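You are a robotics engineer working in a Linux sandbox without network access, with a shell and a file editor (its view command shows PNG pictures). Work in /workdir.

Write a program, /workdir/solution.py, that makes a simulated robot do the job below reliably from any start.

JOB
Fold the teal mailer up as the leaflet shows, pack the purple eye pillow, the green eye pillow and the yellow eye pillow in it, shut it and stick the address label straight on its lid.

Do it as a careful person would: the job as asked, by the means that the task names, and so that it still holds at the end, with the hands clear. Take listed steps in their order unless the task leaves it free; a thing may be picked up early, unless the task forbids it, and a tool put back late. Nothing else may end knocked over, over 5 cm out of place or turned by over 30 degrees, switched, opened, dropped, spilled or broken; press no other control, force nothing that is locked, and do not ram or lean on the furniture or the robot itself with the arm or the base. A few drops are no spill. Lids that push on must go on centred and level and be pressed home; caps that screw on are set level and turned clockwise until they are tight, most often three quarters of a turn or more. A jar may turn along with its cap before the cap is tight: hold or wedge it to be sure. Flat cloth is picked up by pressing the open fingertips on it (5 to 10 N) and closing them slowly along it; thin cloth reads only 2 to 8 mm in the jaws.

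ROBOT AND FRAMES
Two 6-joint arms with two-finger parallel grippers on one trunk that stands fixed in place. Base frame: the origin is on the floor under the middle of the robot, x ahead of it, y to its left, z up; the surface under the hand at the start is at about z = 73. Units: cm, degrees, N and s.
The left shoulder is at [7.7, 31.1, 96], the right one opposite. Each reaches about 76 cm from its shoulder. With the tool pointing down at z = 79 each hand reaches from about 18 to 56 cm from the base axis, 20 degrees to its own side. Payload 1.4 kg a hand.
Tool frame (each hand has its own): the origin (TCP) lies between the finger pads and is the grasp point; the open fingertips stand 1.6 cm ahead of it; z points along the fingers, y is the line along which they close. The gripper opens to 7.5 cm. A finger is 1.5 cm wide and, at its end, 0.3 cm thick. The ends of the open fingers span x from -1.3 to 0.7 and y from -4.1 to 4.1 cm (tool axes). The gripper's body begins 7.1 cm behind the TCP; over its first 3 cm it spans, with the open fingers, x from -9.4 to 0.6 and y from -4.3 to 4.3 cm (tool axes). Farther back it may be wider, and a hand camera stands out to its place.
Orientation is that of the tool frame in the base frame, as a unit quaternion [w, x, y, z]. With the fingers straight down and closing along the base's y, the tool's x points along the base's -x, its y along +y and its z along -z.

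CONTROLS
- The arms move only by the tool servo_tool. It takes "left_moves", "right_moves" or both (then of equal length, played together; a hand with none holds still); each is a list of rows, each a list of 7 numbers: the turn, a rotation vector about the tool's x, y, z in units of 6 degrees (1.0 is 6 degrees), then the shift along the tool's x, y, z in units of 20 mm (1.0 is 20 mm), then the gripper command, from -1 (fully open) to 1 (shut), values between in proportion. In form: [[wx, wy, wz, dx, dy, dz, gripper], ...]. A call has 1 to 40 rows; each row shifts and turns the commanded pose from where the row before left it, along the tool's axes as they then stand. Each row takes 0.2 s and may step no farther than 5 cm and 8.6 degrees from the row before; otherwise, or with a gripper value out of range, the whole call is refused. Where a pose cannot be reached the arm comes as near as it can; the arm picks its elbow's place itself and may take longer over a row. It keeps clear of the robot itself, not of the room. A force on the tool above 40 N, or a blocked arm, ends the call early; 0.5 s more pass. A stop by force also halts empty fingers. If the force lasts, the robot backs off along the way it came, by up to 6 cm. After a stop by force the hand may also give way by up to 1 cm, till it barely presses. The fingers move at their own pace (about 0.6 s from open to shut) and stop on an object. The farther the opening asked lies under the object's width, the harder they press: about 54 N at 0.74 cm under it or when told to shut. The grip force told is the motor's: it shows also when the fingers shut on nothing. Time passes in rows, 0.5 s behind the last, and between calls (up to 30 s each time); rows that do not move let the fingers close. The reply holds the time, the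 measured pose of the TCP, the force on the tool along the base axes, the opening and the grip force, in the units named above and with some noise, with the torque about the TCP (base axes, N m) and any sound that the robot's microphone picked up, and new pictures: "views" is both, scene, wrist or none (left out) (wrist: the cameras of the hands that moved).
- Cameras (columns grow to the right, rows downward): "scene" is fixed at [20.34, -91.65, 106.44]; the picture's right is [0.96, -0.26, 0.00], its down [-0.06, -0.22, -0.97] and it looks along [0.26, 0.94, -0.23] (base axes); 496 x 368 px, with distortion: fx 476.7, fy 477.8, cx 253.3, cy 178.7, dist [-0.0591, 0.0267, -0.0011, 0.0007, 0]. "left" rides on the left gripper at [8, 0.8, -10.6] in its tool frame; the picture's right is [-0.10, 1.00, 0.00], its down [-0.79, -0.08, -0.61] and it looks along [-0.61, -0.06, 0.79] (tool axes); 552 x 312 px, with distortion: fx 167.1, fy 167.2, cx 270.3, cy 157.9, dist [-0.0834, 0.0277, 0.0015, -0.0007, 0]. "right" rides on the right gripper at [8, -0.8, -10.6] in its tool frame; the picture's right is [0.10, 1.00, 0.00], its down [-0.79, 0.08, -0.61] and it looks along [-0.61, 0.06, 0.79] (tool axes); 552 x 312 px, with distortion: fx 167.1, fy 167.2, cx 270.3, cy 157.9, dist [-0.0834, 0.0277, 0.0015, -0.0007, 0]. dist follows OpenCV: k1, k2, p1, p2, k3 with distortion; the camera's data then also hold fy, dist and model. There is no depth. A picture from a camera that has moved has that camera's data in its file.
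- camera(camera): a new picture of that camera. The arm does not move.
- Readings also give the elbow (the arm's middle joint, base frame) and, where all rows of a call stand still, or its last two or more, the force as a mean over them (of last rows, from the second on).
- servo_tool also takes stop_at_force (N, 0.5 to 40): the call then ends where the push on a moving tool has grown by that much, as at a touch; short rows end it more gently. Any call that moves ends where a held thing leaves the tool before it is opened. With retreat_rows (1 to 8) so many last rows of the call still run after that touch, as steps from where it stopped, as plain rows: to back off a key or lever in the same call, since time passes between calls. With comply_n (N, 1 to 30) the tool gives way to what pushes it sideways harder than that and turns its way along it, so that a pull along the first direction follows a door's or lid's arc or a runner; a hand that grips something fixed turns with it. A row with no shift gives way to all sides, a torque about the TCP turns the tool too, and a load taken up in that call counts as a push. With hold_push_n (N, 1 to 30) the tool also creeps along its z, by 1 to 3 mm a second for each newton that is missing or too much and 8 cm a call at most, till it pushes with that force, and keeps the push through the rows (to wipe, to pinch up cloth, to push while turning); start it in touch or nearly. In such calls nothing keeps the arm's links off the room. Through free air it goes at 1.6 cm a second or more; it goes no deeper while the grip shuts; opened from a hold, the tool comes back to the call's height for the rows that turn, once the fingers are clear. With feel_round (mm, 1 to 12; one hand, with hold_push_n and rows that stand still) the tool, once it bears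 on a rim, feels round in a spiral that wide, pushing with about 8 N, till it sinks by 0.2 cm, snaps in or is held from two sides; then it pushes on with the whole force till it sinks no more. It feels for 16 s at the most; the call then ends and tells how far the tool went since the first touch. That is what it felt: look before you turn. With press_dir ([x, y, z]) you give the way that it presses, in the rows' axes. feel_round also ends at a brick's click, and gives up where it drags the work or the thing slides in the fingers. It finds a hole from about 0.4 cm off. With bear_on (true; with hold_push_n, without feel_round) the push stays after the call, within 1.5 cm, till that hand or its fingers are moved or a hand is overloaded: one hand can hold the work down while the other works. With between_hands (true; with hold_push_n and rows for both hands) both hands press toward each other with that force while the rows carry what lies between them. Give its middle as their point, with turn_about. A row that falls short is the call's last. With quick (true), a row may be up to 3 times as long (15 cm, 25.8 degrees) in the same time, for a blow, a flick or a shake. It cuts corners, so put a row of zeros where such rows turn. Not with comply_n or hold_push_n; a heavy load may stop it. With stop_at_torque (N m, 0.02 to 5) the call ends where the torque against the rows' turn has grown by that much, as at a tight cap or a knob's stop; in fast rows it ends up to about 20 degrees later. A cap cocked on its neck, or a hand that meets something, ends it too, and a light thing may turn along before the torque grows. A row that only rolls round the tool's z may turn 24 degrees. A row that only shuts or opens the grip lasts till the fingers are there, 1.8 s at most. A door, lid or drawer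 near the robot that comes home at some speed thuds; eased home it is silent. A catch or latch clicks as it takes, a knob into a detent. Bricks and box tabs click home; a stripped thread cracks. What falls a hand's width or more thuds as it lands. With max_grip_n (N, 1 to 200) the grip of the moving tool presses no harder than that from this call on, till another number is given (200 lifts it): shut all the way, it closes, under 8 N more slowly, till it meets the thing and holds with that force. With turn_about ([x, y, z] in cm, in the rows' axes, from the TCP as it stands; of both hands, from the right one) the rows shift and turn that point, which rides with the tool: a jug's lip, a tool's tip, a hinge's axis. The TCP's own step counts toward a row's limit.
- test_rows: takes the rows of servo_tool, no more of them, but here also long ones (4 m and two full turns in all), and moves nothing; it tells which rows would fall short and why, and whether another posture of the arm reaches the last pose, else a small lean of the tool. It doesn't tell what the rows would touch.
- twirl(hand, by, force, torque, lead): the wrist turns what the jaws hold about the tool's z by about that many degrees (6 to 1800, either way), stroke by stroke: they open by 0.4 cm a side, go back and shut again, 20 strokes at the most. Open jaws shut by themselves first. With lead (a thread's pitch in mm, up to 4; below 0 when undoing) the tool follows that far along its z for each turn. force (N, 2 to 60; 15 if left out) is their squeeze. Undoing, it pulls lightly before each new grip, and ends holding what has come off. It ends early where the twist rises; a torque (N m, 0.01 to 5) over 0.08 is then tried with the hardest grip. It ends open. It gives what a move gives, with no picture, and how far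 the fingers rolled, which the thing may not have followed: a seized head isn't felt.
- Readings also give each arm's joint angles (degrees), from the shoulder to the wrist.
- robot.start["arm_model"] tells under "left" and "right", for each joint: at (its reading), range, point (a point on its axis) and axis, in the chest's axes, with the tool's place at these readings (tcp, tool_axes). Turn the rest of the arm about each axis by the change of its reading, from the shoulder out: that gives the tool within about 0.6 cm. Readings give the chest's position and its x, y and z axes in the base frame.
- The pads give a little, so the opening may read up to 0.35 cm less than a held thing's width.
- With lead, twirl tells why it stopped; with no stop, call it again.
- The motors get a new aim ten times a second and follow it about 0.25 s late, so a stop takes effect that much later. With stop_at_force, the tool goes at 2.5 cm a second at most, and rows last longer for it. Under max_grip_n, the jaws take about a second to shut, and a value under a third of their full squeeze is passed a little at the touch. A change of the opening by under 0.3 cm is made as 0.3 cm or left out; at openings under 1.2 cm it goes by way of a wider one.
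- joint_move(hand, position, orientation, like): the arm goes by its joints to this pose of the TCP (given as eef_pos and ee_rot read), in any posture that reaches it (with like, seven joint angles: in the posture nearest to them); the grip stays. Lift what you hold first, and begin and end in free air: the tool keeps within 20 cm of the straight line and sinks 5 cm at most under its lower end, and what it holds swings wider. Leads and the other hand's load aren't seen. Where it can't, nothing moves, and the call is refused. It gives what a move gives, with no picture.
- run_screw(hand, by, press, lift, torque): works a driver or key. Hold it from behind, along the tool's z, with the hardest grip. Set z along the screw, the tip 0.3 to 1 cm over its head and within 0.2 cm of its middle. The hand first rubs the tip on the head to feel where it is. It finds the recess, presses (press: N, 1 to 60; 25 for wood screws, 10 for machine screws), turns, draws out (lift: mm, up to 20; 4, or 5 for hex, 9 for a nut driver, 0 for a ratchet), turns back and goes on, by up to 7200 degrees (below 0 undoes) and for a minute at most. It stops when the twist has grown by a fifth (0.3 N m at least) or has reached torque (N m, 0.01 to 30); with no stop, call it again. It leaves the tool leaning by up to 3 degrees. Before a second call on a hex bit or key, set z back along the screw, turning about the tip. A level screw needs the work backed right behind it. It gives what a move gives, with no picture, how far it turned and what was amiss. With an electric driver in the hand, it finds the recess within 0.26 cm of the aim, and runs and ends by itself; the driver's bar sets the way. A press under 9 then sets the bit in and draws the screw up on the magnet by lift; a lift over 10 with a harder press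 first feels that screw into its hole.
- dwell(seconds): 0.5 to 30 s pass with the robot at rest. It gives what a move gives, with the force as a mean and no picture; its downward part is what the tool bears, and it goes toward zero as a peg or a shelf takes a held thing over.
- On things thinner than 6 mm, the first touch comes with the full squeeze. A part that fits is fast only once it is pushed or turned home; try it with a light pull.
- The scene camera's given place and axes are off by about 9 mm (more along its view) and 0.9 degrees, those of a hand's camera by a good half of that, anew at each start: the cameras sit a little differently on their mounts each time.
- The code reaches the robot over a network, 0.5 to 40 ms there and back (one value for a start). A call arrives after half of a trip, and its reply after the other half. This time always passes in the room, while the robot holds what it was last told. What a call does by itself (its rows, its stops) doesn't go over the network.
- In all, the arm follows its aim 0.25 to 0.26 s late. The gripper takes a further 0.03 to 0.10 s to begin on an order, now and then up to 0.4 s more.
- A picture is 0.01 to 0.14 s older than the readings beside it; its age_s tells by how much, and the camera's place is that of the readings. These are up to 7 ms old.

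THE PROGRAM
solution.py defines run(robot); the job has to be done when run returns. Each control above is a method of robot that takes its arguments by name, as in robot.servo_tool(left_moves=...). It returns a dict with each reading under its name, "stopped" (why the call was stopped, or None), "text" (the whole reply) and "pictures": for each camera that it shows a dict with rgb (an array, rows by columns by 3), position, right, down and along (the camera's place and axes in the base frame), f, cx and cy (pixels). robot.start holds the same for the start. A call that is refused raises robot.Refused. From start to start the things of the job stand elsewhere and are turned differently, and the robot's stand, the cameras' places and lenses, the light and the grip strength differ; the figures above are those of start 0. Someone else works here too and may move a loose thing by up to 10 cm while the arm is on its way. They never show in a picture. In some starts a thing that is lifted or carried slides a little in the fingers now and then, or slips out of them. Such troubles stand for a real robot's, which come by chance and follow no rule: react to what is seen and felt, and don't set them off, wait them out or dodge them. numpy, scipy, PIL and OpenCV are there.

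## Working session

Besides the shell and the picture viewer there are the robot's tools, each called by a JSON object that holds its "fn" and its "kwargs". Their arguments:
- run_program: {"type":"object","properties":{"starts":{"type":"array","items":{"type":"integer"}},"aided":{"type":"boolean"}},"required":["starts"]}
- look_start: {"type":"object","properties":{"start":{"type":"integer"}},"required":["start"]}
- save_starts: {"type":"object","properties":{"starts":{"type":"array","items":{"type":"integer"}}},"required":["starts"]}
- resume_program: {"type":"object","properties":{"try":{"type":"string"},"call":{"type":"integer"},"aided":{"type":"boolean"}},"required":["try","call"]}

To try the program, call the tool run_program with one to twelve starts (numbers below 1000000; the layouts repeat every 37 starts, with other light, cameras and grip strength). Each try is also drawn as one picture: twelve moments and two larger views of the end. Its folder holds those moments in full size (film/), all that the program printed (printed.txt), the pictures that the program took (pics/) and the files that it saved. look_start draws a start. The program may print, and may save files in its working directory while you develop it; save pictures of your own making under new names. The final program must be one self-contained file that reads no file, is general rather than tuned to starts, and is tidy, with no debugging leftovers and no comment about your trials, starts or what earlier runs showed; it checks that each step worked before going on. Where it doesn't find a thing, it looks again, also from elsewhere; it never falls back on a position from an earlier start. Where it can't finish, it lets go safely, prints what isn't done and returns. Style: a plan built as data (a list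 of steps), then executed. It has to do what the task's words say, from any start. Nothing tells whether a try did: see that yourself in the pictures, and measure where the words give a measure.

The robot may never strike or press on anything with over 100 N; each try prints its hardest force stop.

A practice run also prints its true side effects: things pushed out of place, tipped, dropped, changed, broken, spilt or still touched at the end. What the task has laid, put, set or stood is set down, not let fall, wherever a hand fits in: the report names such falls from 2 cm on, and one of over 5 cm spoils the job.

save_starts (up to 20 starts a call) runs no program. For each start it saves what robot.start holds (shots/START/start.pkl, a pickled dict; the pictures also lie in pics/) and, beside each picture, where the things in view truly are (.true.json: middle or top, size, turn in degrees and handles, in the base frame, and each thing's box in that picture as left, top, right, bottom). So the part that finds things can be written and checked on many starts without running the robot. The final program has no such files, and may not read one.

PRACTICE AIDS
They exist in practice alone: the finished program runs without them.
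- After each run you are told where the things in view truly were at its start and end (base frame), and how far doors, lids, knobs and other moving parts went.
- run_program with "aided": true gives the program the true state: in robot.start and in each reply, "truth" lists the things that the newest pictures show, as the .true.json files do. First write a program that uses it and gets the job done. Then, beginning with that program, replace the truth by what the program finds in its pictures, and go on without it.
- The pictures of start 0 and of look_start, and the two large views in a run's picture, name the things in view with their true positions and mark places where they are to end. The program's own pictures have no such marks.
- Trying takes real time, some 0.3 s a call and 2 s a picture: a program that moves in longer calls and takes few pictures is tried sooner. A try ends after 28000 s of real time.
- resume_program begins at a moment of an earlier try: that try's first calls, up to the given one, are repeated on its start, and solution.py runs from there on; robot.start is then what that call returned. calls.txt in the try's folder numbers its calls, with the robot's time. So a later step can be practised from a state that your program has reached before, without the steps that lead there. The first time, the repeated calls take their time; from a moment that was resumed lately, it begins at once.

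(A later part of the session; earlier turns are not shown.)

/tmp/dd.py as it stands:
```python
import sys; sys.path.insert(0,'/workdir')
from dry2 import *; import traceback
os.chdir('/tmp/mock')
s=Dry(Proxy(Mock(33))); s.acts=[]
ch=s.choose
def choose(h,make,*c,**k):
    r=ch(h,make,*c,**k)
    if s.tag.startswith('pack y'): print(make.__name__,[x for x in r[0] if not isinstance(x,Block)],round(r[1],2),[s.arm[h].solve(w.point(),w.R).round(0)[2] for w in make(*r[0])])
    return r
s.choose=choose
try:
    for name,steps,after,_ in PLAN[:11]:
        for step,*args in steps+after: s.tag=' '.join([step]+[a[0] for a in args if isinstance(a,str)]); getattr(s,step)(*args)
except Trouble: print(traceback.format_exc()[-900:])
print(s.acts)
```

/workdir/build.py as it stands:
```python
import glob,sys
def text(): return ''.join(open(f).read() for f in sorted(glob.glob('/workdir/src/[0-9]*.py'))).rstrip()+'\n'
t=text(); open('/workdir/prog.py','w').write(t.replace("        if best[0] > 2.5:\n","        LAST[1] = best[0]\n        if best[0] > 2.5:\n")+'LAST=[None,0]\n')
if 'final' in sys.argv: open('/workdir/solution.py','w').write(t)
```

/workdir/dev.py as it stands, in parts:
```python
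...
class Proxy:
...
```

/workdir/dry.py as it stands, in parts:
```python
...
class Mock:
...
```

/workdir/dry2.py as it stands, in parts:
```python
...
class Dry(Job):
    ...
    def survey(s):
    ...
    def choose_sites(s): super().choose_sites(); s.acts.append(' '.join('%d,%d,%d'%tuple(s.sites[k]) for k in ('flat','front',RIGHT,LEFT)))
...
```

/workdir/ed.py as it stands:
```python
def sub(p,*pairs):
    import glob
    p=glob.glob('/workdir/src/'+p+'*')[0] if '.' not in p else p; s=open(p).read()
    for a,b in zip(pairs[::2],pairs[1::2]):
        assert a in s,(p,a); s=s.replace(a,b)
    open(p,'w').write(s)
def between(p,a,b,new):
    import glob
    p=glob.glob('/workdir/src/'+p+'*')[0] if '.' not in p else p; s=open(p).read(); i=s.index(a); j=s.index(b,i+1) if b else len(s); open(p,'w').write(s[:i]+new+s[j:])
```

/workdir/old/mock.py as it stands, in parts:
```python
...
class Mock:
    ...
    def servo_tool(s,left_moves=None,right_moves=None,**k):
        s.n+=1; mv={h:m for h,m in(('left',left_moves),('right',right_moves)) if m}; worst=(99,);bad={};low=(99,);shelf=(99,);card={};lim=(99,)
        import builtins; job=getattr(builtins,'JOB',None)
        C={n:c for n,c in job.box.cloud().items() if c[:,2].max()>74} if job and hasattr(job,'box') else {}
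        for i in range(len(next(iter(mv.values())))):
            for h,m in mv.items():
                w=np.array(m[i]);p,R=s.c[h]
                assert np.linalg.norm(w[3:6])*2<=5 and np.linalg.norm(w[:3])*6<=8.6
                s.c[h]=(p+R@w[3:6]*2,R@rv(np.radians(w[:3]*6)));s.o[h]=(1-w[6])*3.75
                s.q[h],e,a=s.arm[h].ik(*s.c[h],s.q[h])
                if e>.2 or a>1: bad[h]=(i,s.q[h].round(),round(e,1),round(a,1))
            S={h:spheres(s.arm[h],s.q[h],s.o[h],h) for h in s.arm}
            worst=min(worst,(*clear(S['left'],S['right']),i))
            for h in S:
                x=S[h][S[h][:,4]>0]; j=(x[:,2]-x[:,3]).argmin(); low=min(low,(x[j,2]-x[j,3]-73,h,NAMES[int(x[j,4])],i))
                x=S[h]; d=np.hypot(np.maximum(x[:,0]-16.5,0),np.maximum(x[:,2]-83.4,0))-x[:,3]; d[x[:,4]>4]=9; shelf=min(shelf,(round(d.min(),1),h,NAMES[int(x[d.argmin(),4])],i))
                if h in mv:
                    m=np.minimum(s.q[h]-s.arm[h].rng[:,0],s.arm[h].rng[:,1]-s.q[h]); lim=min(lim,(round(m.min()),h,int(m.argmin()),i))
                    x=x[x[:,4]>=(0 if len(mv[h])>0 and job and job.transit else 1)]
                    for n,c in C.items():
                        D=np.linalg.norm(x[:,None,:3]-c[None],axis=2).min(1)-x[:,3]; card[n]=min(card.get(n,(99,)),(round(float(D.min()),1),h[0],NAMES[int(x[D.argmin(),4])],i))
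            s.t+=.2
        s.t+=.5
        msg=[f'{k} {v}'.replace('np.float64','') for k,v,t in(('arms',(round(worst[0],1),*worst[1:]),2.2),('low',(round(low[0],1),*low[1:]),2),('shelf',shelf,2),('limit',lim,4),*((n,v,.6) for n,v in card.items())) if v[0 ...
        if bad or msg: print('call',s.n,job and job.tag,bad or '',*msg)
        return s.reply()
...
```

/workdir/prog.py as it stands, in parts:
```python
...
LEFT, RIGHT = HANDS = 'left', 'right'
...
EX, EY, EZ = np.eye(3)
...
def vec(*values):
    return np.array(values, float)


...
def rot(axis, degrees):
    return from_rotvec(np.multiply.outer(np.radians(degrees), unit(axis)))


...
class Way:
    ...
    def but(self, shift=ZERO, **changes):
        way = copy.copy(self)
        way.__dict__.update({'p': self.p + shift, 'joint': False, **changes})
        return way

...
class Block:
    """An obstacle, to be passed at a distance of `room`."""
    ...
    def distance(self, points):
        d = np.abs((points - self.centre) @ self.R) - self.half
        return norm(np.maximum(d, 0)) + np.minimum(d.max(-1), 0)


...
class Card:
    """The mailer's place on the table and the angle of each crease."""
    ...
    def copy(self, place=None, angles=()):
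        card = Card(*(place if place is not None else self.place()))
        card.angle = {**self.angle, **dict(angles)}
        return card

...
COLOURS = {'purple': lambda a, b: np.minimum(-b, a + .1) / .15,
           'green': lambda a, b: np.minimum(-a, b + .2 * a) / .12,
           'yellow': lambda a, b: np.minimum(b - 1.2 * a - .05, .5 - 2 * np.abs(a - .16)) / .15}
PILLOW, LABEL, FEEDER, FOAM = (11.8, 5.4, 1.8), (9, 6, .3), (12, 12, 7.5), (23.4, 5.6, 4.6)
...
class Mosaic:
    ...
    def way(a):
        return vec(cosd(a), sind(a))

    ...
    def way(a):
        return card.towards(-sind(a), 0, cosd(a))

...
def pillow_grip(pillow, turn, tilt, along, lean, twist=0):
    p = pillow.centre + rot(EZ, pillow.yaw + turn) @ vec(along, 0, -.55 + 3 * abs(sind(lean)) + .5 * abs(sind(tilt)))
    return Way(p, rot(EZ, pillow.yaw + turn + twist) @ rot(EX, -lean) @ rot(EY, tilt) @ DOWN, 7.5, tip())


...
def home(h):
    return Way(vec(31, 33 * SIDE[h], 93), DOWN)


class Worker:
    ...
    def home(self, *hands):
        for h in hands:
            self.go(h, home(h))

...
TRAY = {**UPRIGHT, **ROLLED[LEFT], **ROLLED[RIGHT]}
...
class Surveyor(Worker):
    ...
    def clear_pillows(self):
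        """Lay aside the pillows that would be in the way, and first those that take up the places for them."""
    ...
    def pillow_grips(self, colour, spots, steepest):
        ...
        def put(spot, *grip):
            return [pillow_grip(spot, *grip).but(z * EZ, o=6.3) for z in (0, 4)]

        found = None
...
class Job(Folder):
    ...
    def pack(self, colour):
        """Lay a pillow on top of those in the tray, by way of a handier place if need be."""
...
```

```bash
cd /workdir && PYTHONPATH=. python3 - <<'E'
from ed import *
sub('8a_survey',"""            return [pillow_grip(spot, *grip).but(z * EZ, o=6.3) for z in (0, 4)]
""","""            way = pillow_grip(spot, *grip).but(o=6.3)
            return [way, way.but(4 * EZ), way.but(way.R[:, 2] * (-8 if limits['card'] else -4))]
""")
E
python3 build.py; python3 /tmp/dd.py 2>&1 | cut -c1-150 | sed 's/np.float64//g' | tail -8; cat > dry3.py <<'E'
"""pillow stages only, with the pillows put elsewhere too"""
from dry2 import *; from multiprocessing import Pool
def one(a):
    n,seed=a; s=Dry(Proxy(Mock(n))); s.acts=[]; out=''
    try:
        s.tag='survey'; s.survey(); s.choose_sites(); s.acts=[]; s.tag='clear'; s.clear_pillows(); s.home(LEFT); s.acts.append('/')
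        s.card=Card(*s.sites['pack']).copy(angles=TRAY)
        if seed:
            rnd=np.random.default_rng(seed+100*n); c=list(COLOURS)[seed%3]; b=s.blocks[c]
            for _ in range(99):
                p=Block(b.centre+rot(EZ,rnd.uniform(0,360))@EX*rnd.uniform(4,10),b.yaw+rnd.uniform(-30,30),PILLOW,0); rim=p.centre+vec(*itertools.product((-6,-3,0,3,6),(-2.7,0,2.7),(0,)))@p.R.T
                if min(o.distance(rim).min() for k,o in s.blocks.items() if k!=c)>.5 and p.centre[0]>s.edge+5: s.blocks[c]=p; break
        for c in COLOURS: s.tag='pack '+c[0]; s.pack(c)
    except Trouble as e: out=f'TROUBLE {s.tag} {e} '
    bad='; '.join(f'{" ".join(k)} {v}' for k,v in s.bad.items() if v<-.25)
    return f'{n}.{seed} {out}'+' '.join(s.acts)+' | '+bad if out or bad or 'drag' in str(s.acts) or s.acts[-1]!='/' else ''
if __name__=='__main__':
    os.chdir('/tmp/mock')
    for r in Pool(2).map(one,[(n,int(k)) for k in sys.argv[1:] for n in range(37)],1): r and print(r)
E
time OMP_NUM_THREADS=1 python3 dry3.py 0
```

```text
take [0, 0, 0, 0, 0] -4.08 [(14.0), (14.0), (14.0)]
take [0, -10, 0, 0, 0] -4.08 [(14.0), (14.0), (14.0)]
take [180, 10, 0, 8, 14] -1.91 [(37.0), (34.0), (27.0)]
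take [0, -20, 0, 0, 0] -4.08 [(14.0), (14.0), (14.0)]
take [180, 20, 0, 8, 14] 0.2 [(46.0), (44.0), (41.0)]
put [180, 20, 0, -8] 0.2 [(66.0), (63.0), (49.0)]
['37,0,0 41,0,0 39,6,0 39,6,0']
1.0 [28 29]>[35 48]90 / [66 41]>[44 48]90 | 
6.0 [60 18]>[52 38]90 / [65 34]>[44 38]90 | 
8.0 [52 29]>[52 46]90 [38 41]>[44 46]90 / drag[22 42] | 
12.0 [32 20]>[35 28]90 [50 23]>[44 28]90 / drag[65 18] | 
20.0 [35 36]>[52 41]90 [44 21]>[35 43]90 / drag[22 36] | 
21.0 [33 37]>[35 43]90 [48 39]>[44 43]90 drag[65 21] [58 27]>[52 41]90 / | 
26.0 [33 18]>[35 28]90 [46 15]>[44 28]90 drag[62 10] [55 16]>[52 26]90 / | 
real	1m31.969s
user	2m58.260s
sys	0m3.251s
```

```bash
cd /workdir && python3 build.py final && awk 'length>120' solution.py; python3 -m pyflakes solution.py 2>/dev/null | head; (OMP_NUM_THREADS=1 timeout 1200 python3 dry3.py 1 2 3 > /tmp/dry3.txt 2>&1 &)
```

```text
(no output)
```

{"fn": "run_program", "kwargs": {"starts": [230,231,232,233,234,235,236,243,248,255,260,265]}}

```text
start 230: the program ran to its end; ended at 828 s after 519 calls; force stops 1, the hardest at 40 N; side effects: none; picture: runs/140_start230/film.png
truly, at the start (base frame, cm): teal mailer middle [31.2, 3.9, 73.1], turned -84.0 degrees; eye pillow middle [51.8, 29.0, 73.9], turned -117.0 degrees; teal mailer inside top [31.6, 3.9, 73.3], turned -84.0 degrees; eye pillow middle [21.5, 42.2, 73.9], turned 28.0 degrees; eye pillow middle [37.5, 41.4, 73.9], turned 138.0 degrees; address label middle [51.8, -22.1, 80.5], turned -84.0 degrees; teal mailer front wall middle [21.4, 2.8, 73.1], turned to 0.0 degrees (shut 90.0, open 0.0); teal mailer right front ear middle [22.9, -10.6, 73.1], turned to -0.0 degrees (shut 90.0, open 0.0); teal mailer right outer wall middle [32.7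, -10.1, 73.1], turned to 0.0 degrees (shut 90.0, open 0.0); teal mailer back wall middle [41.1, 4.9, 73.1], turned to -0.0 degrees (shut 90.0, open 0.0); teal mailer left front ear middle [20.1, 16.3, 73.1], turned to -0.0 degrees (shut 90.0, open 0.0); teal mailer left outer wall middle [29.8, 17.9, 73.1], turned to 0.0 degrees (shut 90.0, open 0.0); teal mailer right wall top middle [33.1, -13.7, 73.1], turned to 0.0 degrees (shut 90.0, open 0.0); teal mailer right back ear middle [42.4, -8.5, 73.1], turned to 0.0 degrees (shut 90.0, open 0.0); teal mailer left inner wall middle [29.0, 25.0, 73.1], turned to 0.0 degrees (shut 90.0, open 0.0); teal mailer left wall top middle [29.4, 21.5, 73.1], turned to 0.0 degrees (shut 90.0, open 0.0)
truly, at the end (base frame, cm): address label middle [47.4, 0.2, 79.6], turned -75.0 degrees; cheek plate middle [41.7, -49.6, 76.4], turned -90.0 degrees; guide rod middle [28.4, -53.0, 75.0], turned -90.0 degrees; tear bar middle [23.5, -53.0, 75.4], turned -90.0 degrees; bar holder middle [25.7, -53.0, 74.0], turned -90.0 degrees; teal mailer left wall top middle [43.7, 12.4, 79.7], turned to 82.4 degrees (shut 90.0, open 0.0); cheek plate middle [41.7, -53.2, 76.4], turned -90.0 degrees; teal mailer left front ear middle [40.1, 11.4, 76.3], turned to 89.6 degrees (shut 90.0, open 0.0); teal mailer left outer wall middle [43.6, 12.7, 76.4], turned to 89.6 degrees (shut 90.0, open 0.0); teal mailer left inner wall middle [43.8, 12.0, 76.5], turned to 96.9 degrees (shut 90.0, open 0.0); cheek plate middle [41.7, -56.8, 76.4], turned 90.0 degrees; cheek holder middle [41.7, -55.0, 73.7], turned -90.0 degrees; foam insert middle [31.7, 58.5, 75.3], turned -89.0 degrees; label feeder middle [55.5, -21.7, 76.7], turned -84.0 degrees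; cheek plate middle [41.7, -60.4, 76.4], turned -90.0 degrees; teal mailer right wall top middle [49.3, -7.9, 79.7], turned to 88.5 degrees (shut 90.0, open 0.0)
truly, parts that move: teal mailer front wall turns from 90 (shut) to 0 (open) degrees: 0 at the start, 0 to 89.5 on the way, 89.2 at the end; teal mailer right front ear turns from 90 (shut) to 0 (open) degrees: -0 at the start, -0.3 to 165.8 on the way, 89.6 at the end; teal mailer right outer wall turns from 90 (shut) to 0 (open) degrees: 0 at the start, -0.1 to 90.4 on the way, 89.6 at the end; teal mailer back wall turns from 90 (shut) to 0 (open) degrees: -0 at the start, -0.1 to 150.1 on the way, 91.1 at the end; teal mailer left front ear turns from 90 (shut) to 0 (open) degrees: -0 at the start, -0 to 161.6 on the way, 89.6 at the end; teal mailer left outer wall turns from 90 (shut) to 0 (open) degrees: 0 at the start, 0 to 90.4 on the way, 89.6 at the end; teal mailer right wall top turns from 90 (shut) to 0 (open) degrees: 0 at the start, 0 to 99.5 on the way, 88.5 at the end; teal mailer right back ear turns from 90 (shut) to 0 (open) degrees: 0 at the start, -22.1 to 165.5 on the way, 89.6 at the end
The mailer is folded, packed, shut and labelled.

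start 231: the program ran to its end; ended at 892 s after 556 calls; force stops 1, the hardest at 40 N; side effects: none; picture: runs/140_start231/film.png
truly, at the start (base frame, cm): teal mailer middle [39.8, -2.5, 73.1], turned -108.0 degrees; eye pillow middle [31.1, 26.7, 73.9], turned 9.0 degrees; teal mailer inside top [40.2, -2.6, 73.3], turned -108.0 degrees; eye pillow middle [46.9, 26.0, 73.9], turned 91.0 degrees; eye pillow middle [62.6, 20.0, 73.9], turned -7.0 degrees; address label middle [51.0, -43.6, 80.5], turned -61.0 degrees; teal mailer right front ear middle [26.3, -12.3, 73.1], turned to -0.0 degrees (shut 90.0, open 0.0); teal mailer right outer wall middle [35.4, -15.9, 73.1], turned to 0.0 degrees (shut 90.0, open 0.0); teal mailer right wall top middle [34.3, -19.3, 73.1], turned to 0.0 degrees (shut 90.0, open 0.0); teal mailer front wall middle [30.4, 0.6, 73.1], turned to 0.0 degrees (shut 90.0, open 0.0); teal mailer right inner wall middle [33.2, -22.7, 73.1], turned to 0.0 degrees (shut 90.0, open 0.0); teal mailer right back ear middle [44.9, -18.4, 73.1], turned to 0.0 degrees (shut 90.0, open 0.0); teal mailer back wall middle [49.3, -5.6, 73.1], turned to -0.0 degrees (shut 90.0, open 0.0); foam insert middle [41.7, 48.5, 75.3], turned -89.0 degrees; teal mailer left front ear middle [34.7, 13.4, 73.1], turned to -0.0 degrees (shut 90.0, open 0.0); teal mailer left outer wall middle [44.2, 10.9, 73.1], turned to 0.0 degrees (shut 90.0, open 0.0)
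truly, at the end (base frame, cm): address label middle [44.4, -0.2, 79.6], turned -79.0 degrees; foam insert middle [41.7, 48.5, 75.3], turned -89.0 degrees; teal mailer left wall top middle [41.5, 11.6, 79.7], turned to 89.1 degrees (shut 90.0, open 0.0); teal mailer left outer wall middle [41.4, 11.9, 76.4], turned to 89.6 degrees (shut 90.0, open 0.0); label feeder middle [54.4, -41.8, 76.7], turned -61.0 degrees; teal mailer left inner wall middle [41.5, 11.2, 76.5], turned to 90.3 degrees (shut 90.0, open 0.0); teal mailer right wall top middle [45.4, -9.1, 79.7], turned to 84.2 degrees (shut 90.0, open 0.0); teal mailer right outer wall middle [45.4, -9.4, 76.4], turned to 89.6 degrees (shut 90.0, open 0.0); teal mailer right inner wall middle [45.3, -8.7, 76.5], turned to 95.1 degrees (shut 90.0, open 0.0); tear bar middle [33.5, -63.0, 75.4], turned -90.0 degrees; greeting card middle [59.3, 47.5, 76.6], turned -90.0 degrees; guide rod middle [38.4, -63.0, 75.0], turned -90.0 degrees; bar holder middle [35.7, -63.0, 74.0], turned -90.0 degrees; card holder middle [59.2, 47.5, 73.9], turned -90.0 degrees; teal mailer front wall middle [36.9, 0.0, 76.4], turned to 89.4 degrees (shut 90.0, open 0.0); teal mailer tuck flap middle [37.2, 0.0, 76.3], turned to 88.4 degrees (shut 90.0, open 0.0)
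truly, parts that move: teal mailer right front ear turns from 90 (shut) to 0 (open) degrees: -0 at the start, -0.6 to 165.6 on the way, 89.6 at the end; teal mailer right outer wall turns from 90 (shut) to 0 (open) degrees: 0 at the start, -0.1 to 90.4 on the way, 89.6 at the end; teal mailer right wall top turns from 90 (shut) to 0 (open) degrees: 0 at the start, 0 to 99.5 on the way, 84.2 at the end; teal mailer front wall turns from 90 (shut) to 0 (open) degrees: 0 at the start, 0 to 91.2 on the way, 89.4 at the end; teal mailer right inner wall turns from 90 (shut) to 0 (open) degrees: 0 at the start, 0 to 109.8 on the way, 95.1 at the end; teal mailer right back ear turns from 90 (shut) to 0 (open) degrees: 0 at the start, -23 to 172 on the way, 89.6 at the end; teal mailer back wall turns from 90 (shut) to 0 (open) degrees: -0 at the start, -0.1 to 150.7 on the way, 90.9 at the end; teal mailer left front ear turns from 90 (shut) to 0 (open) degrees: -0 at the start, -0 to 169.9 on the way, 89.6 at the end
The mailer is folded, packed, shut and labelled.

start 232: the program ran to its end; ended at 844 s after 526 calls; force stops 0; side effects: none; picture: runs/140_start232/film.png
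truly, at the start (base frame, cm): teal mailer middle [39.3, -5.0, 73.1], turned -81.0 degrees; eye pillow middle [32.1, 33.5, 73.9], turned 117.0 degrees; teal mailer inside top [39.7, -4.9, 73.3], turned -81.0 degrees; eye pillow middle [46.6, 35.3, 73.9], turned 22.0 degrees; eye pillow middle [61.9, 36.8, 73.9], turned -173.0 degrees; address label middle [56.3, -25.6, 80.5], turned -108.0 degrees; teal mailer front wall middle [29.5, -6.6, 73.1], turned to 0.0 degrees (shut 90.0, open 0.0); teal mailer left inner wall middle [35.9, 15.9, 73.1], turned to 0.0 degrees (shut 90.0, open 0.0); teal mailer right front ear middle [31.8, -19.9, 73.1], turned to -0.0 degrees (shut 90.0, open 0.0); teal mailer left wall top middle [36.4, 12.4, 73.1], turned to 0.0 degrees (shut 90.0, open 0.0); teal mailer right outer wall middle [41.5, -18.9, 73.1], turned to 0.0 degrees (shut 90.0, open 0.0); teal mailer left front ear middle [27.5, 6.7, 73.1], turned to -0.0 degrees (shut 90.0, open 0.0); teal mailer left outer wall middle [37.0, 8.9, 73.1], turned to 0.0 degrees (shut 90.0, open 0.0); teal mailer back wall middle [49.1, -3.4, 73.1], turned to -0.0 degrees (shut 90.0, open 0.0); teal mailer right wall top middle [42.1, -22.5, 73.1], turned to 0.0 degrees (shut 90.0, open 0.0); teal mailer left back ear middle [46.8, 9.9, 73.1], turned to 0.0 degrees (shut 90.0, open 0.0)
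truly, at the end (base frame, cm): address label middle [45.9, -1.5, 79.6], turned -81.0 degrees; foam insert middle [41.7, 53.5, 75.3], turned -89.0 degrees; teal mailer left wall top middle [43.3, 10.4, 79.7], turned to 88.5 degrees (shut 90.0, open 0.0); tear bar middle [33.5, -58.0, 75.4], turned -90.0 degrees; teal mailer left outer wall middle [43.3, 10.7, 76.4], turned to 89.6 degrees (shut 90.0, open 0.0); teal mailer left inner wall middle [43.4, 10.0, 76.5], turned to 90.9 degrees (shut 90.0, open 0.0); teal mailer right wall top middle [47.3, -10.3, 79.7], turned to 88.6 degrees (shut 90.0, open 0.0); guide rod middle [38.4, -58.0, 75.0], turned -90.0 degrees; teal mailer left lid wing middle [43.6, 9.0, 77.0], turned to 103.2 degrees (shut 90.0, open 0.0); bar holder middle [35.7, -58.0, 74.0], turned -90.0 degrees; teal mailer right outer wall middle [47.3, -10.6, 76.4], turned to 89.6 degrees (shut 90.0, open 0.0); teal mailer right inner wall middle [47.2, -9.9, 76.5], turned to 90.7 degrees (shut 90.0, open 0.0); label feeder middle [59.9, -26.8, 76.7], turned -108.0 degrees; cheek plate middle [51.7, -54.6, 76.4], turned -90.0 degrees; cheek plate middle [51.7, -58.2, 76.4], turned -90.0 degrees; teal mailer front wall middle [38.7, -1.2, 76.4], turned to 89.2 degrees (shut 90.0, open 0.0)
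truly, parts that move: teal mailer front wall turns from 90 (shut) to 0 (open) degrees: 0 at the start, 0 to 89.6 on the way, 89.2 at the end; teal mailer left inner wall turns from 90 (shut) to 0 (open) degrees: 0 at the start, -0.1 to 110.4 on the way, 90.9 at the end; teal mailer right front ear turns from 90 (shut) to 0 (open) degrees: -0 at the start, -0 to 167.7 on the way, 89.6 at the end; teal mailer left wall top turns from 90 (shut) to 0 (open) degrees: 0 at the start, 0 to 99.4 on the way, 88.5 at the end; teal mailer right outer wall turns from 90 (shut) to 0 (open) degrees: 0 at the start, -0.1 to 90.4 on the way, 89.6 at the end; teal mailer left front ear turns from 90 (shut) to 0 (open) degrees: -0 at the start, -0 to 164.9 on the way, 89.6 at the end; teal mailer left outer wall turns from 90 (shut) to 0 (open) degrees: 0 at the start, 0 to 90.4 on the way, 89.6 at the end; teal mailer back wall turns from 90 (shut) to 0 (open) degrees: -0 at the start, -0.1 to 150.3 on the way, 91.1 at the end
The mailer is folded, packed, shut and labelled.

start 233: the program ran to its end; ended at 337 s after 218 calls; force stops 0; side effects: order box left inner is still touched; picture: runs/140_start233/film.png
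truly, at the start (base frame, cm): teal mailer middle [36.5, 5.3, 73.1], turned -59.0 degrees; eye pillow middle [27.5, 36.7, 73.9], turned -70.0 degrees; teal mailer inside top [36.9, 5.5, 73.3], turned -59.0 degrees; eye pillow middle [38.9, 34.5, 73.9], turned -6.0 degrees; eye pillow middle [53.2, 37.7, 73.9], turned -135.0 degrees; address label middle [45.9, -37.3, 80.5], turned -55.0 degrees; teal mailer front wall middle [28.0, 0.3, 73.1], turned to 0.0 degrees (shut 90.0, open 0.0); teal mailer right front ear middle [35.0, -11.3, 73.1], turned to -0.0 degrees (shut 90.0, open 0.0); teal mailer right outer wall middle [43.7, -6.8, 73.1], turned to 0.0 degrees (shut 90.0, open 0.0); teal mailer left inner wall middle [25.6, 23.5, 73.1], turned to 0.0 degrees (shut 90.0, open 0.0); teal mailer left wall top middle [27.5, 20.5, 73.1], turned to 0.0 degrees (shut 90.0, open 0.0); teal mailer left outer wall middle [29.3, 17.4, 73.1], turned to 0.0 degrees (shut 90.0, open 0.0); teal mailer left front ear middle [21.2, 11.9, 73.1], turned to -0.0 degrees (shut 90.0, open 0.0); teal mailer left back ear middle [38.0, 21.9, 73.1], turned to 0.0 degrees (shut 90.0, open 0.0); teal mailer right wall top middle [45.6, -9.9, 73.1], turned to 0.0 degrees (shut 90.0, open 0.0); teal mailer right inner wall middle [47.4, -12.9, 73.1], turned to 0.0 degrees (shut 90.0, open 0.0)
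truly, at the end (base frame, cm): teal mailer middle [34.1, 13.7, 79.9], turned -45.0 degrees; eye pillow middle [27.4, 37.3, 73.9], turned -67.0 degrees; teal mailer inside top [34.3, 13.9, 79.5], turned -45.0 degrees; eye pillow middle [44.7, 43.1, 73.9], turned 180.0 degrees; eye pillow middle [53.4, 40.8, 73.9], turned 180.0 degrees; address label middle [45.9, -37.3, 80.5], turned -55.0 degrees; teal mailer left front ear middle [22.5, 21.1, 89.3], turned to 1.2 degrees (shut 90.0, open 0.0); teal mailer left wall top middle [21.8, 26.4, 80.1], turned to 0.8 degrees (shut 90.0, open 0.0); teal mailer left outer wall middle [24.3, 23.8, 80.1], turned to 1.4 degrees (shut 90.0, open 0.0); teal mailer left inner wall middle [19.4, 29.1, 80.2], turned to 0.6 degrees (shut 90.0, open 0.0); teal mailer left lid wing middle [36.4, 33.1, 74.8], turned to 11.1 degrees (shut 90.0, open 0.0); teal mailer left back ear middle [28.4, 27.1, 73.5], turned to -6.1 degrees (shut 90.0, open 0.0); teal mailer front wall middle [31.9, 11.4, 89.2], turned to 0.5 degrees (shut 90.0, open 0.0); label feeder middle [49.0, -35.1, 76.7], turned -55.0 degrees; teal mailer lid middle [44.8, 24.4, 74.2], turned to 2.5 degrees (shut 90.0, open 0.0); teal mailer back wall middle [37.9, 17.6, 73.7], turned to 72.3 degrees (shut 90.0, open 0.0)
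truly, parts that move: teal mailer front wall turns from 90 (shut) to 0 (open) degrees: 0 at the start, 0 to 0.5 on the way, 0.5 at the end; teal mailer right front ear turns from 90 (shut) to 0 (open) degrees: -0 at the start, -0 to 1.3 on the way, 0.8 at the end; teal mailer right outer wall turns from 90 (shut) to 0 (open) degrees: 0 at the start, -0.1 to 10 on the way, 4.5 at the end; teal mailer left inner wall turns from 90 (shut) to 0 (open) degrees: 0 at the start, 0 to 0.6 on the way, 0.6 at the end; teal mailer left wall top turns from 90 (shut) to 0 (open) degrees: 0 at the start, 0 to 0.8 on the way, 0.8 at the end; teal mailer left outer wall turns from 90 (shut) to 0 (open) degrees: 0 at the start, -1.2 to 1.4 on the way, 1.4 at the end; teal mailer left front ear turns from 90 (shut) to 0 (open) degrees: -0 at the start, -0 to 1.2 on the way, 1.2 at the end; teal mailer left back ear turns from 90 (shut) to 0 (open) degrees: 0 at the start, -30.9 to 0.1 on the way, -6.1 at the end
Could not slide the mailer back: the mailer is not in sight. Not done: slide the mailer back, fold the front and the right side, fold the left side, pack the purple eye pillow, pack the green eye pillow, pack the yellow eye pillow, fold the flaps of the lid, tuck the lid in, press the lid home, stick the label on, take the hands away.

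start 234: the program ran to its end; ended at 868 s after 547 calls; force stops 0; side effects: none; picture: runs/140_start234/film.png
truly, at the start (base frame, cm): teal mailer middle [37.3, -7.7, 73.1], turned -95.0 degrees; eye pillow middle [31.9, 19.7, 73.9], turned 146.0 degrees; teal mailer inside top [37.7, -7.7, 73.3], turned -95.0 degrees; eye pillow middle [49.9, 23.0, 73.9], turned 165.0 degrees; eye pillow middle [64.7, 17.8, 73.9], turned 169.0 degrees; address label middle [57.9, -41.7, 80.5], turned -95.0 degrees; teal mailer front wall middle [27.5, -6.8, 73.1], turned to 0.0 degrees (shut 90.0, open 0.0); teal mailer right front ear middle [26.4, -20.3, 73.1], turned to -0.0 degrees (shut 90.0, open 0.0); teal mailer right outer wall middle [36.1, -21.8, 73.1], turned to 0.0 degrees (shut 90.0, open 0.0); teal mailer right wall top middle [35.8, -25.3, 73.1], turned to 0.0 degrees (shut 90.0, open 0.0); teal mailer left front ear middle [28.8, 6.6, 73.1], turned to -0.0 degrees (shut 90.0, open 0.0); teal mailer left inner wall middle [39.2, 13.4, 73.1], turned to 0.0 degrees (shut 90.0, open 0.0); teal mailer back wall middle [47.2, -8.6, 73.1], turned to -0.0 degrees (shut 90.0, open 0.0); teal mailer left wall top middle [38.9, 9.9, 73.1], turned to 0.0 degrees (shut 90.0, open 0.0); teal mailer right inner wall middle [35.5, -28.8, 73.1], turned to 0.0 degrees (shut 90.0, open 0.0); teal mailer right back ear middle [45.9, -22.0, 73.1], turned to 0.0 degrees (shut 90.0, open 0.0)
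truly, at the end (base frame, cm): address label middle [44.3, -1.2, 79.6], turned -80.0 degrees; foam insert middle [41.7, 38.5, 75.3], turned -89.0 degrees; teal mailer left wall top middle [41.6, 10.9, 79.7], turned to 87.8 degrees (shut 90.0, open 0.0); teal mailer left outer wall middle [41.5, 11.3, 76.4], turned to 89.6 degrees (shut 90.0, open 0.0); teal mailer left inner wall middle [41.6, 10.6, 76.5], turned to 91.6 degrees (shut 90.0, open 0.0); gift tray middle [41.7, 57.0, 75.1], turned -90.0 degrees; teal mailer right wall top middle [45.4, -9.8, 79.7], turned to 85.6 degrees (shut 90.0, open 0.0); teal mailer right outer wall middle [45.5, -10.1, 76.4], turned to 89.6 degrees (shut 90.0, open 0.0); greeting card middle [59.3, 37.5, 76.6], turned -90.0 degrees; teal mailer right inner wall middle [45.3, -9.4, 76.5], turned to 93.7 degrees (shut 90.0, open 0.0); card holder middle [59.2, 37.5, 73.9], turned -90.0 degrees; lavender tube middle [59.2, 44.5, 76.8], turned -90.0 degrees; label feeder middle [61.7, -42.0, 76.7], turned -95.0 degrees; roll-on bottle middle [59.2, 50.0, 76.2], turned -90.0 degrees; teal mailer lid middle [43.5, 0.6, 79.4], turned to 91.1 degrees (shut 90.0, open 0.0); teal mailer front wall middle [36.9, -0.6, 76.4], turned to 89.4 degrees (shut 90.0, open 0.0)
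truly, parts that move: teal mailer front wall turns from 90 (shut) to 0 (open) degrees: 0 at the start, 0 to 91.2 on the way, 89.4 at the end; teal mailer right front ear turns from 90 (shut) to 0 (open) degrees: -0 at the start, -0.2 to 170.7 on the way, 89.6 at the end; teal mailer right outer wall turns from 90 (shut) to 0 (open) degrees: 0 at the start, -0.1 to 90.4 on the way, 89.6 at the end; teal mailer right wall top turns from 90 (shut) to 0 (open) degrees: 0 at the start, 0 to 99.5 on the way, 85.6 at the end; teal mailer left front ear turns from 90 (shut) to 0 (open) degrees: -0 at the start, -0 to 163 on the way, 89.6 at the end; teal mailer left inner wall turns from 90 (shut) to 0 (open) degrees: 0 at the start, 0 to 105.4 on the way, 91.6 at the end; teal mailer back wall turns from 90 (shut) to 0 (open) degrees: -0 at the start, -0.1 to 149.6 on the way, 91 at the end; teal mailer left wall top turns from 90 (shut) to 0 (open) degrees: 0 at the start, 0 to 99.3 on the way, 87.8 at the end
The mailer is folded, packed, shut and labelled.

start 235: the program ran to its end; ended at 870 s after 567 calls; force stops 0; side effects: none; picture: runs/140_start235/film.png
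truly, at the start (base frame, cm): teal mailer middle [37.0, -2.6, 73.1], turned -97.0 degrees; eye pillow middle [27.6, 24.1, 73.9], turned -179.0 degrees; teal mailer inside top [37.4, -2.7, 73.3], turned -97.0 degrees; eye pillow middle [56.9, 20.0, 73.9], turned 16.0 degrees; eye pillow middle [44.4, 24.0, 73.9], turned 70.0 degrees; address label middle [45.3, -45.7, 80.5], turned -53.0 degrees; teal mailer right outer wall middle [35.3, -16.6, 73.1], turned to 0.0 degrees (shut 90.0, open 0.0); teal mailer right wall top middle [34.9, -20.2, 73.1], turned to 0.0 degrees (shut 90.0, open 0.0); teal mailer right inner wall middle [34.4, -23.7, 73.1], turned to 0.0 degrees (shut 90.0, open 0.0); teal mailer right back ear middle [45.1, -17.2, 73.1], turned to 0.0 degrees (shut 90.0, open 0.0); teal mailer right front ear middle [25.7, -14.9, 73.1], turned to -0.0 degrees (shut 90.0, open 0.0); foam insert middle [36.7, 43.5, 75.3], turned -89.0 degrees; teal mailer back wall middle [46.8, -3.8, 73.1], turned to -0.0 degrees (shut 90.0, open 0.0); teal mailer front wall middle [27.2, -1.4, 73.1], turned to 0.0 degrees (shut 90.0, open 0.0); teal mailer right lid wing middle [55.2, -17.0, 73.1], turned to 0.0 degrees (shut 90.0, open 0.0); gift tray middle [36.7, 62.0, 75.1], turned -90.0 degrees
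truly, at the end (base frame, cm): address label middle [48.2, -0.9, 79.6], turned -76.0 degrees; foam insert middle [36.7, 43.5, 75.3], turned -89.0 degrees; label feeder middle [48.4, -43.4, 76.7], turned -53.0 degrees; greeting card middle [54.3, 42.5, 76.6], turned -90.0 degrees; teal mailer left wall top middle [45.1, 11.1, 79.7], turned to 85.1 degrees (shut 90.0, open 0.0); teal mailer left outer wall middle [45.0, 11.5, 76.4], turned to 89.6 degrees (shut 90.0, open 0.0); card holder middle [54.2, 42.5, 73.9], turned -90.0 degrees; teal mailer left inner wall middle [45.2, 10.8, 76.5], turned to 94.2 degrees (shut 90.0, open 0.0); teal mailer left lid wing middle [45.4, 9.8, 77.0], turned to 103.1 degrees (shut 90.0, open 0.0); lavender tube middle [54.2, 49.5, 76.8], turned -90.0 degrees; gift tray middle [36.7, 62.0, 75.1], turned -90.0 degrees; teal mailer right wall top middle [50.2, -9.3, 79.7], turned to 81.4 degrees (shut 90.0, open 0.0); teal mailer right outer wall middle [50.3, -9.6, 76.4], turned to 89.6 degrees (shut 90.0, open 0.0); teal mailer right inner wall middle [50.1, -8.9, 76.5], turned to 97.9 degrees (shut 90.0, open 0.0); roll-on bottle middle [54.2, 55.0, 76.2], turned -90.0 degrees; teal mailer front wall middle [41.1, -0.7, 76.4], turned to 89.2 degrees (shut 90.0, open 0.0)
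truly, parts that move: teal mailer right outer wall turns from 90 (shut) to 0 (open) degrees: 0 at the start, -0.1 to 90.3 on the way, 89.6 at the end; teal mailer right wall top turns from 90 (shut) to 0 (open) degrees: 0 at the start, 0 to 88.5 on the way, 81.4 at the end; teal mailer right inner wall turns from 90 (shut) to 0 (open) degrees: 0 at the start, 0 to 112.6 on the way, 97.9 at the end; teal mailer right back ear turns from 90 (shut) to 0 (open) degrees: 0 at the start, -13.7 to 166.4 on the way, 89.6 at the end; teal mailer right front ear turns from 90 (shut) to 0 (open) degrees: -0 at the start, -0.1 to 169.4 on the way, 89.6 at the end; teal mailer back wall turns from 90 (shut) to 0 (open) degrees: -0 at the start, -0.1 to 149.6 on the way, 91.1 at the end; teal mailer front wall turns from 90 (shut) to 0 (open) degrees: 0 at the start, 0 to 90 on the way, 89.2 at the end; teal mailer right lid wing turns from 90 (shut) to 0 (open) degrees: 0 at the start, -23.1 to 172 on the way, 93.7 at the end
The mailer is folded, packed, shut and labelled.

start 236: the program ran to its end; ended at 863 s after 543 calls; force stops 1, the hardest at 40 N; side effects: none; picture: runs/140_start236/film.png
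truly, at the start (base frame, cm): teal mailer middle [43.4, -1.7, 73.1], turned -124.0 degrees; eye pillow middle [34.2, 34.3, 73.9], turned -34.0 degrees; teal mailer inside top [43.7, -2.0, 73.3], turned -124.0 degrees; eye pillow middle [57.4, 36.8, 73.9], turned 136.0 degrees; eye pillow middle [68.7, 22.3, 73.9], turned 37.0 degrees; address label middle [51.5, -42.4, 80.5], turned -81.0 degrees; teal mailer left front ear middle [42.9, 14.9, 73.1], turned to -0.0 degrees (shut 90.0, open 0.0); teal mailer right front ear middle [27.7, -7.4, 73.1], turned to -0.0 degrees (shut 90.0, open 0.0); teal mailer front wall middle [35.2, 3.8, 73.1], turned to 0.0 degrees (shut 90.0, open 0.0); teal mailer right wall top middle [33.4, -16.4, 73.1], turned to 0.0 degrees (shut 90.0, open 0.0); teal mailer right outer wall middle [35.4, -13.4, 73.1], turned to 0.0 degrees (shut 90.0, open 0.0); teal mailer right inner wall middle [31.4, -19.3, 73.1], turned to 0.0 degrees (shut 90.0, open 0.0); teal mailer left outer wall middle [51.3, 9.9, 73.1], turned to 0.0 degrees (shut 90.0, open 0.0); teal mailer left wall top middle [53.3, 12.9, 73.1], turned to 0.0 degrees (shut 90.0, open 0.0); teal mailer left inner wall middle [55.3, 15.8, 73.1], turned to 0.0 degrees (shut 90.0, open 0.0); teal mailer right back ear middle [43.9, -18.4, 73.1], turned to 0.0 degrees (shut 90.0, open 0.0)
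truly, at the end (base frame, cm): address label middle [49.4, -1.2, 79.6], turned -76.0 degrees; foam insert middle [41.7, 48.5, 75.3], turned -89.0 degrees; teal mailer left wall top middle [46.0, 10.4, 79.7], turned to 82.3 degrees (shut 90.0, open 0.0); label feeder middle [55.2, -41.8, 76.7], turned -81.0 degrees; teal mailer left outer wall middle [45.9, 10.7, 76.4], turned to 89.6 degrees (shut 90.0, open 0.0); teal mailer left inner wall middle [46.1, 10.0, 76.5], turned to 97.0 degrees (shut 90.0, open 0.0); teal mailer right wall top middle [50.8, -10.1, 79.7], turned to 78.6 degrees (shut 90.0, open 0.0); teal mailer right outer wall middle [50.9, -10.4, 76.4], turned to 89.7 degrees (shut 90.0, open 0.0); tear bar middle [33.5, -63.0, 75.4], turned -90.0 degrees; teal mailer right inner wall middle [50.7, -9.7, 76.6], turned to 100.7 degrees (shut 90.0, open 0.0); greeting card middle [59.3, 47.5, 76.6], turned -90.0 degrees; guide rod middle [38.4, -63.0, 75.0], turned -90.0 degrees; bar holder middle [35.7, -63.0, 74.0], turned -90.0 degrees; card holder middle [59.2, 47.5, 73.9], turned -90.0 degrees; cheek plate middle [51.7, -59.6, 76.4], turned -90.0 degrees; teal mailer front wall middle [41.9, -1.4, 76.4], turned to 89.2 degrees (shut 90.0, open 0.0)
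truly, parts that move: teal mailer left front ear turns from 90 (shut) to 0 (open) degrees: -0 at the start, -0 to 163 on the way, 89.6 at the end; teal mailer right front ear turns from 90 (shut) to 0 (open) degrees: -0 at the start, -0.2 to 167.6 on the way, 89.6 at the end; teal mailer front wall turns from 90 (shut) to 0 (open) degrees: 0 at the start, 0 to 89.5 on the way, 89.2 at the end; teal mailer right wall top turns from 90 (shut) to 0 (open) degrees: 0 at the start, 0 to 82.4 on the way, 78.6 at the end; teal mailer right outer wall turns from 90 (shut) to 0 (open) degrees: 0 at the start, -0.1 to 90.4 on the way, 89.7 at the end; teal mailer right inner wall turns from 90 (shut) to 0 (open) degrees: 0 at the start, 0 to 112.7 on the way, 100.7 at the end; teal mailer left outer wall turns from 90 (shut) to 0 (open) degrees: 0 at the start, 0 to 90.4 on the way, 89.6 at the end; teal mailer left wall top turns from 90 (shut) to 0 (open) degrees: 0 at the start, 0 to 99.4 on the way, 82.3 at the end
The mailer is folded, packed, shut and labelled.

start 243: the program ran to its end; ended at 829 s after 515 calls; force stops 1, the hardest at 40 N; side effects: none; picture: runs/140_start243/film.png
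truly, at the start (base frame, cm): teal mailer middle [41.7, 3.5, 73.1], turned -110.0 degrees; eye pillow middle [32.6, 37.0, 73.9], turned -154.0 degrees; teal mailer inside top [42.0, 3.4, 73.3], turned -110.0 degrees; eye pillow middle [47.7, 38.8, 73.9], turned -179.0 degrees; eye pillow middle [64.7, 20.9, 73.9], turned -10.0 degrees; address label middle [56.8, -26.8, 80.5], turned -120.0 degrees; guide rod middle [38.4, -58.0, 75.0], turned -90.0 degrees; tear bar middle [33.5, -58.0, 75.4], turned -90.0 degrees; bar holder middle [35.7, -58.0, 74.0], turned -90.0 degrees; cheek plate middle [51.7, -54.6, 76.4], turned -90.0 degrees; cheek plate middle [51.7, -58.2, 76.4], turned -90.0 degrees; cheek plate middle [51.7, -61.8, 76.4], turned 90.0 degrees; cheek holder middle [51.7, -60.0, 73.7], turned -90.0 degrees; cheek plate middle [51.7, -65.4, 76.4], turned -90.0 degrees; label feeder middle [60.1, -28.7, 76.7], turned -120.0 degrees; foam insert middle [41.7, 53.5, 75.3], turned -89.0 degrees
truly, at the end (base frame, cm): address label middle [46.2, 0.0, 79.6], turned -81.0 degrees; teal mailer left wall top middle [43.9, 12.1, 79.7], turned to 84.3 degrees (shut 90.0, open 0.0); foam insert middle [41.7, 53.5, 75.3], turned -89.0 degrees; teal mailer left outer wall middle [43.8, 12.4, 76.4], turned to 89.6 degrees (shut 90.0, open 0.0); teal mailer left inner wall middle [43.9, 11.7, 76.5], turned to 95.1 degrees (shut 90.0, open 0.0); tear bar middle [33.5, -58.0, 75.4], turned -90.0 degrees; guide rod middle [38.4, -58.0, 75.0], turned -90.0 degrees; bar holder middle [35.7, -58.0, 74.0], turned -90.0 degrees; teal mailer right wall top middle [47.4, -8.7, 79.6], turned to 91.4 degrees (shut 90.0, open 0.0); teal mailer right outer wall middle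 [47.4, -9.0, 76.4], turned to 89.6 degrees (shut 90.0, open 0.0); label feeder middle [60.1, -28.7, 76.7], turned -120.0 degrees; teal mailer right inner wall middle [47.3, -8.3, 76.4], turned to 88.0 degrees (shut 90.0, open 0.0); cheek plate middle [51.7, -54.6, 76.4], turned -90.0 degrees; cheek plate middle [51.7, -58.2, 76.4], turned -90.0 degrees; teal mailer lid middle [45.7, 1.7, 79.4], turned to 91.0 degrees (shut 90.0, open 0.0); teal mailer front wall middle [39.0, 0.6, 76.4], turned to 89.3 degrees (shut 90.0, open 0.0)
truly, parts that move: teal mailer left front ear turns from 90 (shut) to 0 (open) degrees: -0 at the start, -0 to 166.7 on the way, 89.6 at the end; teal mailer left inner wall turns from 90 (shut) to 0 (open) degrees: 0 at the start, -0.1 to 111.1 on the way, 95.1 at the end; teal mailer left wall top turns from 90 (shut) to 0 (open) degrees: 0 at the start, 0 to 99.1 on the way, 84.3 at the end; teal mailer right inner wall turns from 90 (shut) to 0 (open) degrees: 0 at the start, 0 to 110.7 on the way, 88 at the end; teal mailer right wall top turns from 90 (shut) to 0 (open) degrees: 0 at the start, 0 to 99.3 on the way, 91.4 at the end; teal mailer left outer wall turns from 90 (shut) to 0 (open) degrees: 0 at the start, 0 to 90.3 on the way, 89.6 at the end; teal mailer right outer wall turns from 90 (shut) to 0 (open) degrees: 0 at the start, -0.1 to 90.4 on the way, 89.6 at the end; teal mailer front wall turns from 90 (shut) to 0 (open) degrees: 0 at the start, 0 to 89.5 on the way, 89.3 at the end
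The mailer is folded, packed, shut and labelled.

start 248: the program ran to its end; ended at 946 s after 585 calls; force stops 0; side effects: none; picture: runs/140_start248/film.png
truly, at the start (base frame, cm): teal mailer middle [35.0, -18.6, 73.1], turned -87.0 degrees; eye pillow middle [32.9, 18.4, 73.9], turned 103.0 degrees; teal mailer inside top [35.4, -18.6, 73.3], turned -87.0 degrees; eye pillow middle [45.9, 14.6, 73.9], turned 22.0 degrees; eye pillow middle [62.1, 10.5, 73.9], turned -14.0 degrees; address label middle [47.3, -52.5, 80.5], turned -98.0 degrees; teal mailer left inner wall middle [33.8, 2.6, 73.1], turned to 0.0 degrees (shut 90.0, open 0.0); teal mailer left wall top middle [34.0, -0.9, 73.1], turned to 0.0 degrees (shut 90.0, open 0.0); teal mailer left front ear middle [24.5, -5.6, 73.1], turned to -0.0 degrees (shut 90.0, open 0.0); teal mailer left outer wall middle [34.2, -4.5, 73.1], turned to 0.0 degrees (shut 90.0, open 0.0); teal mailer front wall middle [25.1, -19.1, 73.1], turned to 0.0 degrees (shut 90.0, open 0.0); teal mailer left back ear middle [44.0, -4.6, 73.1], turned to 0.0 degrees (shut 90.0, open 0.0); teal mailer right front ear middle [26.0, -32.6, 73.1], turned to -0.0 degrees (shut 90.0, open 0.0); teal mailer back wall middle [44.9, -18.0, 73.1], turned to -0.0 degrees (shut 90.0, open 0.0); teal mailer right outer wall middle [35.8, -32.7, 73.1], turned to 0.0 degrees (shut 90.0, open 0.0); teal mailer right wall top middle [36.0, -36.2, 73.1], turned to 0.0 degrees (shut 90.0, open 0.0)
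truly, at the end (base frame, cm): address label middle [42.8, -0.8, 79.6], turned -77.0 degrees; foam insert middle [41.7, 38.5, 75.3], turned -89.0 degrees; teal mailer left wall top middle [40.4, 11.5, 79.7], turned to 89.2 degrees (shut 90.0, open 0.0); teal mailer left front ear middle [36.8, 10.7, 76.3], turned to 89.6 degrees (shut 90.0, open 0.0); teal mailer left outer wall middle [40.4, 11.8, 76.4], turned to 89.6 degrees (shut 90.0, open 0.0); teal mailer left inner wall middle [40.5, 11.1, 76.5], turned to 90.2 degrees (shut 90.0, open 0.0); gift tray middle [41.7, 57.0, 75.1], turned -90.0 degrees; teal mailer right wall top middle [44.9, -9.1, 79.7], turned to 87.2 degrees (shut 90.0, open 0.0); teal mailer right outer wall middle [45.0, -9.4, 76.4], turned to 89.6 degrees (shut 90.0, open 0.0); label feeder middle [51.0, -53.0, 76.7], turned -98.0 degrees; greeting card middle [59.3, 37.5, 76.6], turned -90.0 degrees; teal mailer right inner wall middle [44.9, -8.7, 76.5], turned to 92.2 degrees (shut 90.0, open 0.0); card holder middle [59.2, 37.5, 73.9], turned -90.0 degrees; lavender tube middle [59.2, 44.5, 76.8], turned -90.0 degrees; teal mailer lid middle [42.7, 1.2, 79.4], turned to 90.9 degrees (shut 90.0, open 0.0); roll-on bottle middle [59.2, 50.0, 76.2], turned -90.0 degrees
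truly, parts that move: teal mailer left inner wall turns from 90 (shut) to 0 (open) degrees: 0 at the start, -0.1 to 110.2 on the way, 90.2 at the end; teal mailer left wall top turns from 90 (shut) to 0 (open) degrees: 0 at the start, 0 to 99.3 on the way, 89.2 at the end; teal mailer left front ear turns from 90 (shut) to 0 (open) degrees: -0 at the start, -0 to 166.5 on the way, 89.6 at the end; teal mailer left outer wall turns from 90 (shut) to 0 (open) degrees: 0 at the start, 0 to 90.4 on the way, 89.6 at the end; teal mailer front wall turns from 90 (shut) to 0 (open) degrees: 0 at the start, 0 to 89.5 on the way, 89.2 at the end; teal mailer left back ear turns from 90 (shut) to 0 (open) degrees: 0 at the start, -30.9 to 159.6 on the way, 89.6 at the end; teal mailer right front ear turns from 90 (shut) to 0 (open) degrees: -0 at the start, -0 to 169.2 on the way, 89.6 at the end; teal mailer back wall turns from 90 (shut) to 0 (open) degrees: -0 at the start, -0.1 to 149.9 on the way, 91.1 at the end
The mailer is folded, packed, shut and labelled.

start 255: the program ran to its end; ended at 889 s after 558 calls; force stops 0; side effects: none; picture: runs/140_start255/film.png
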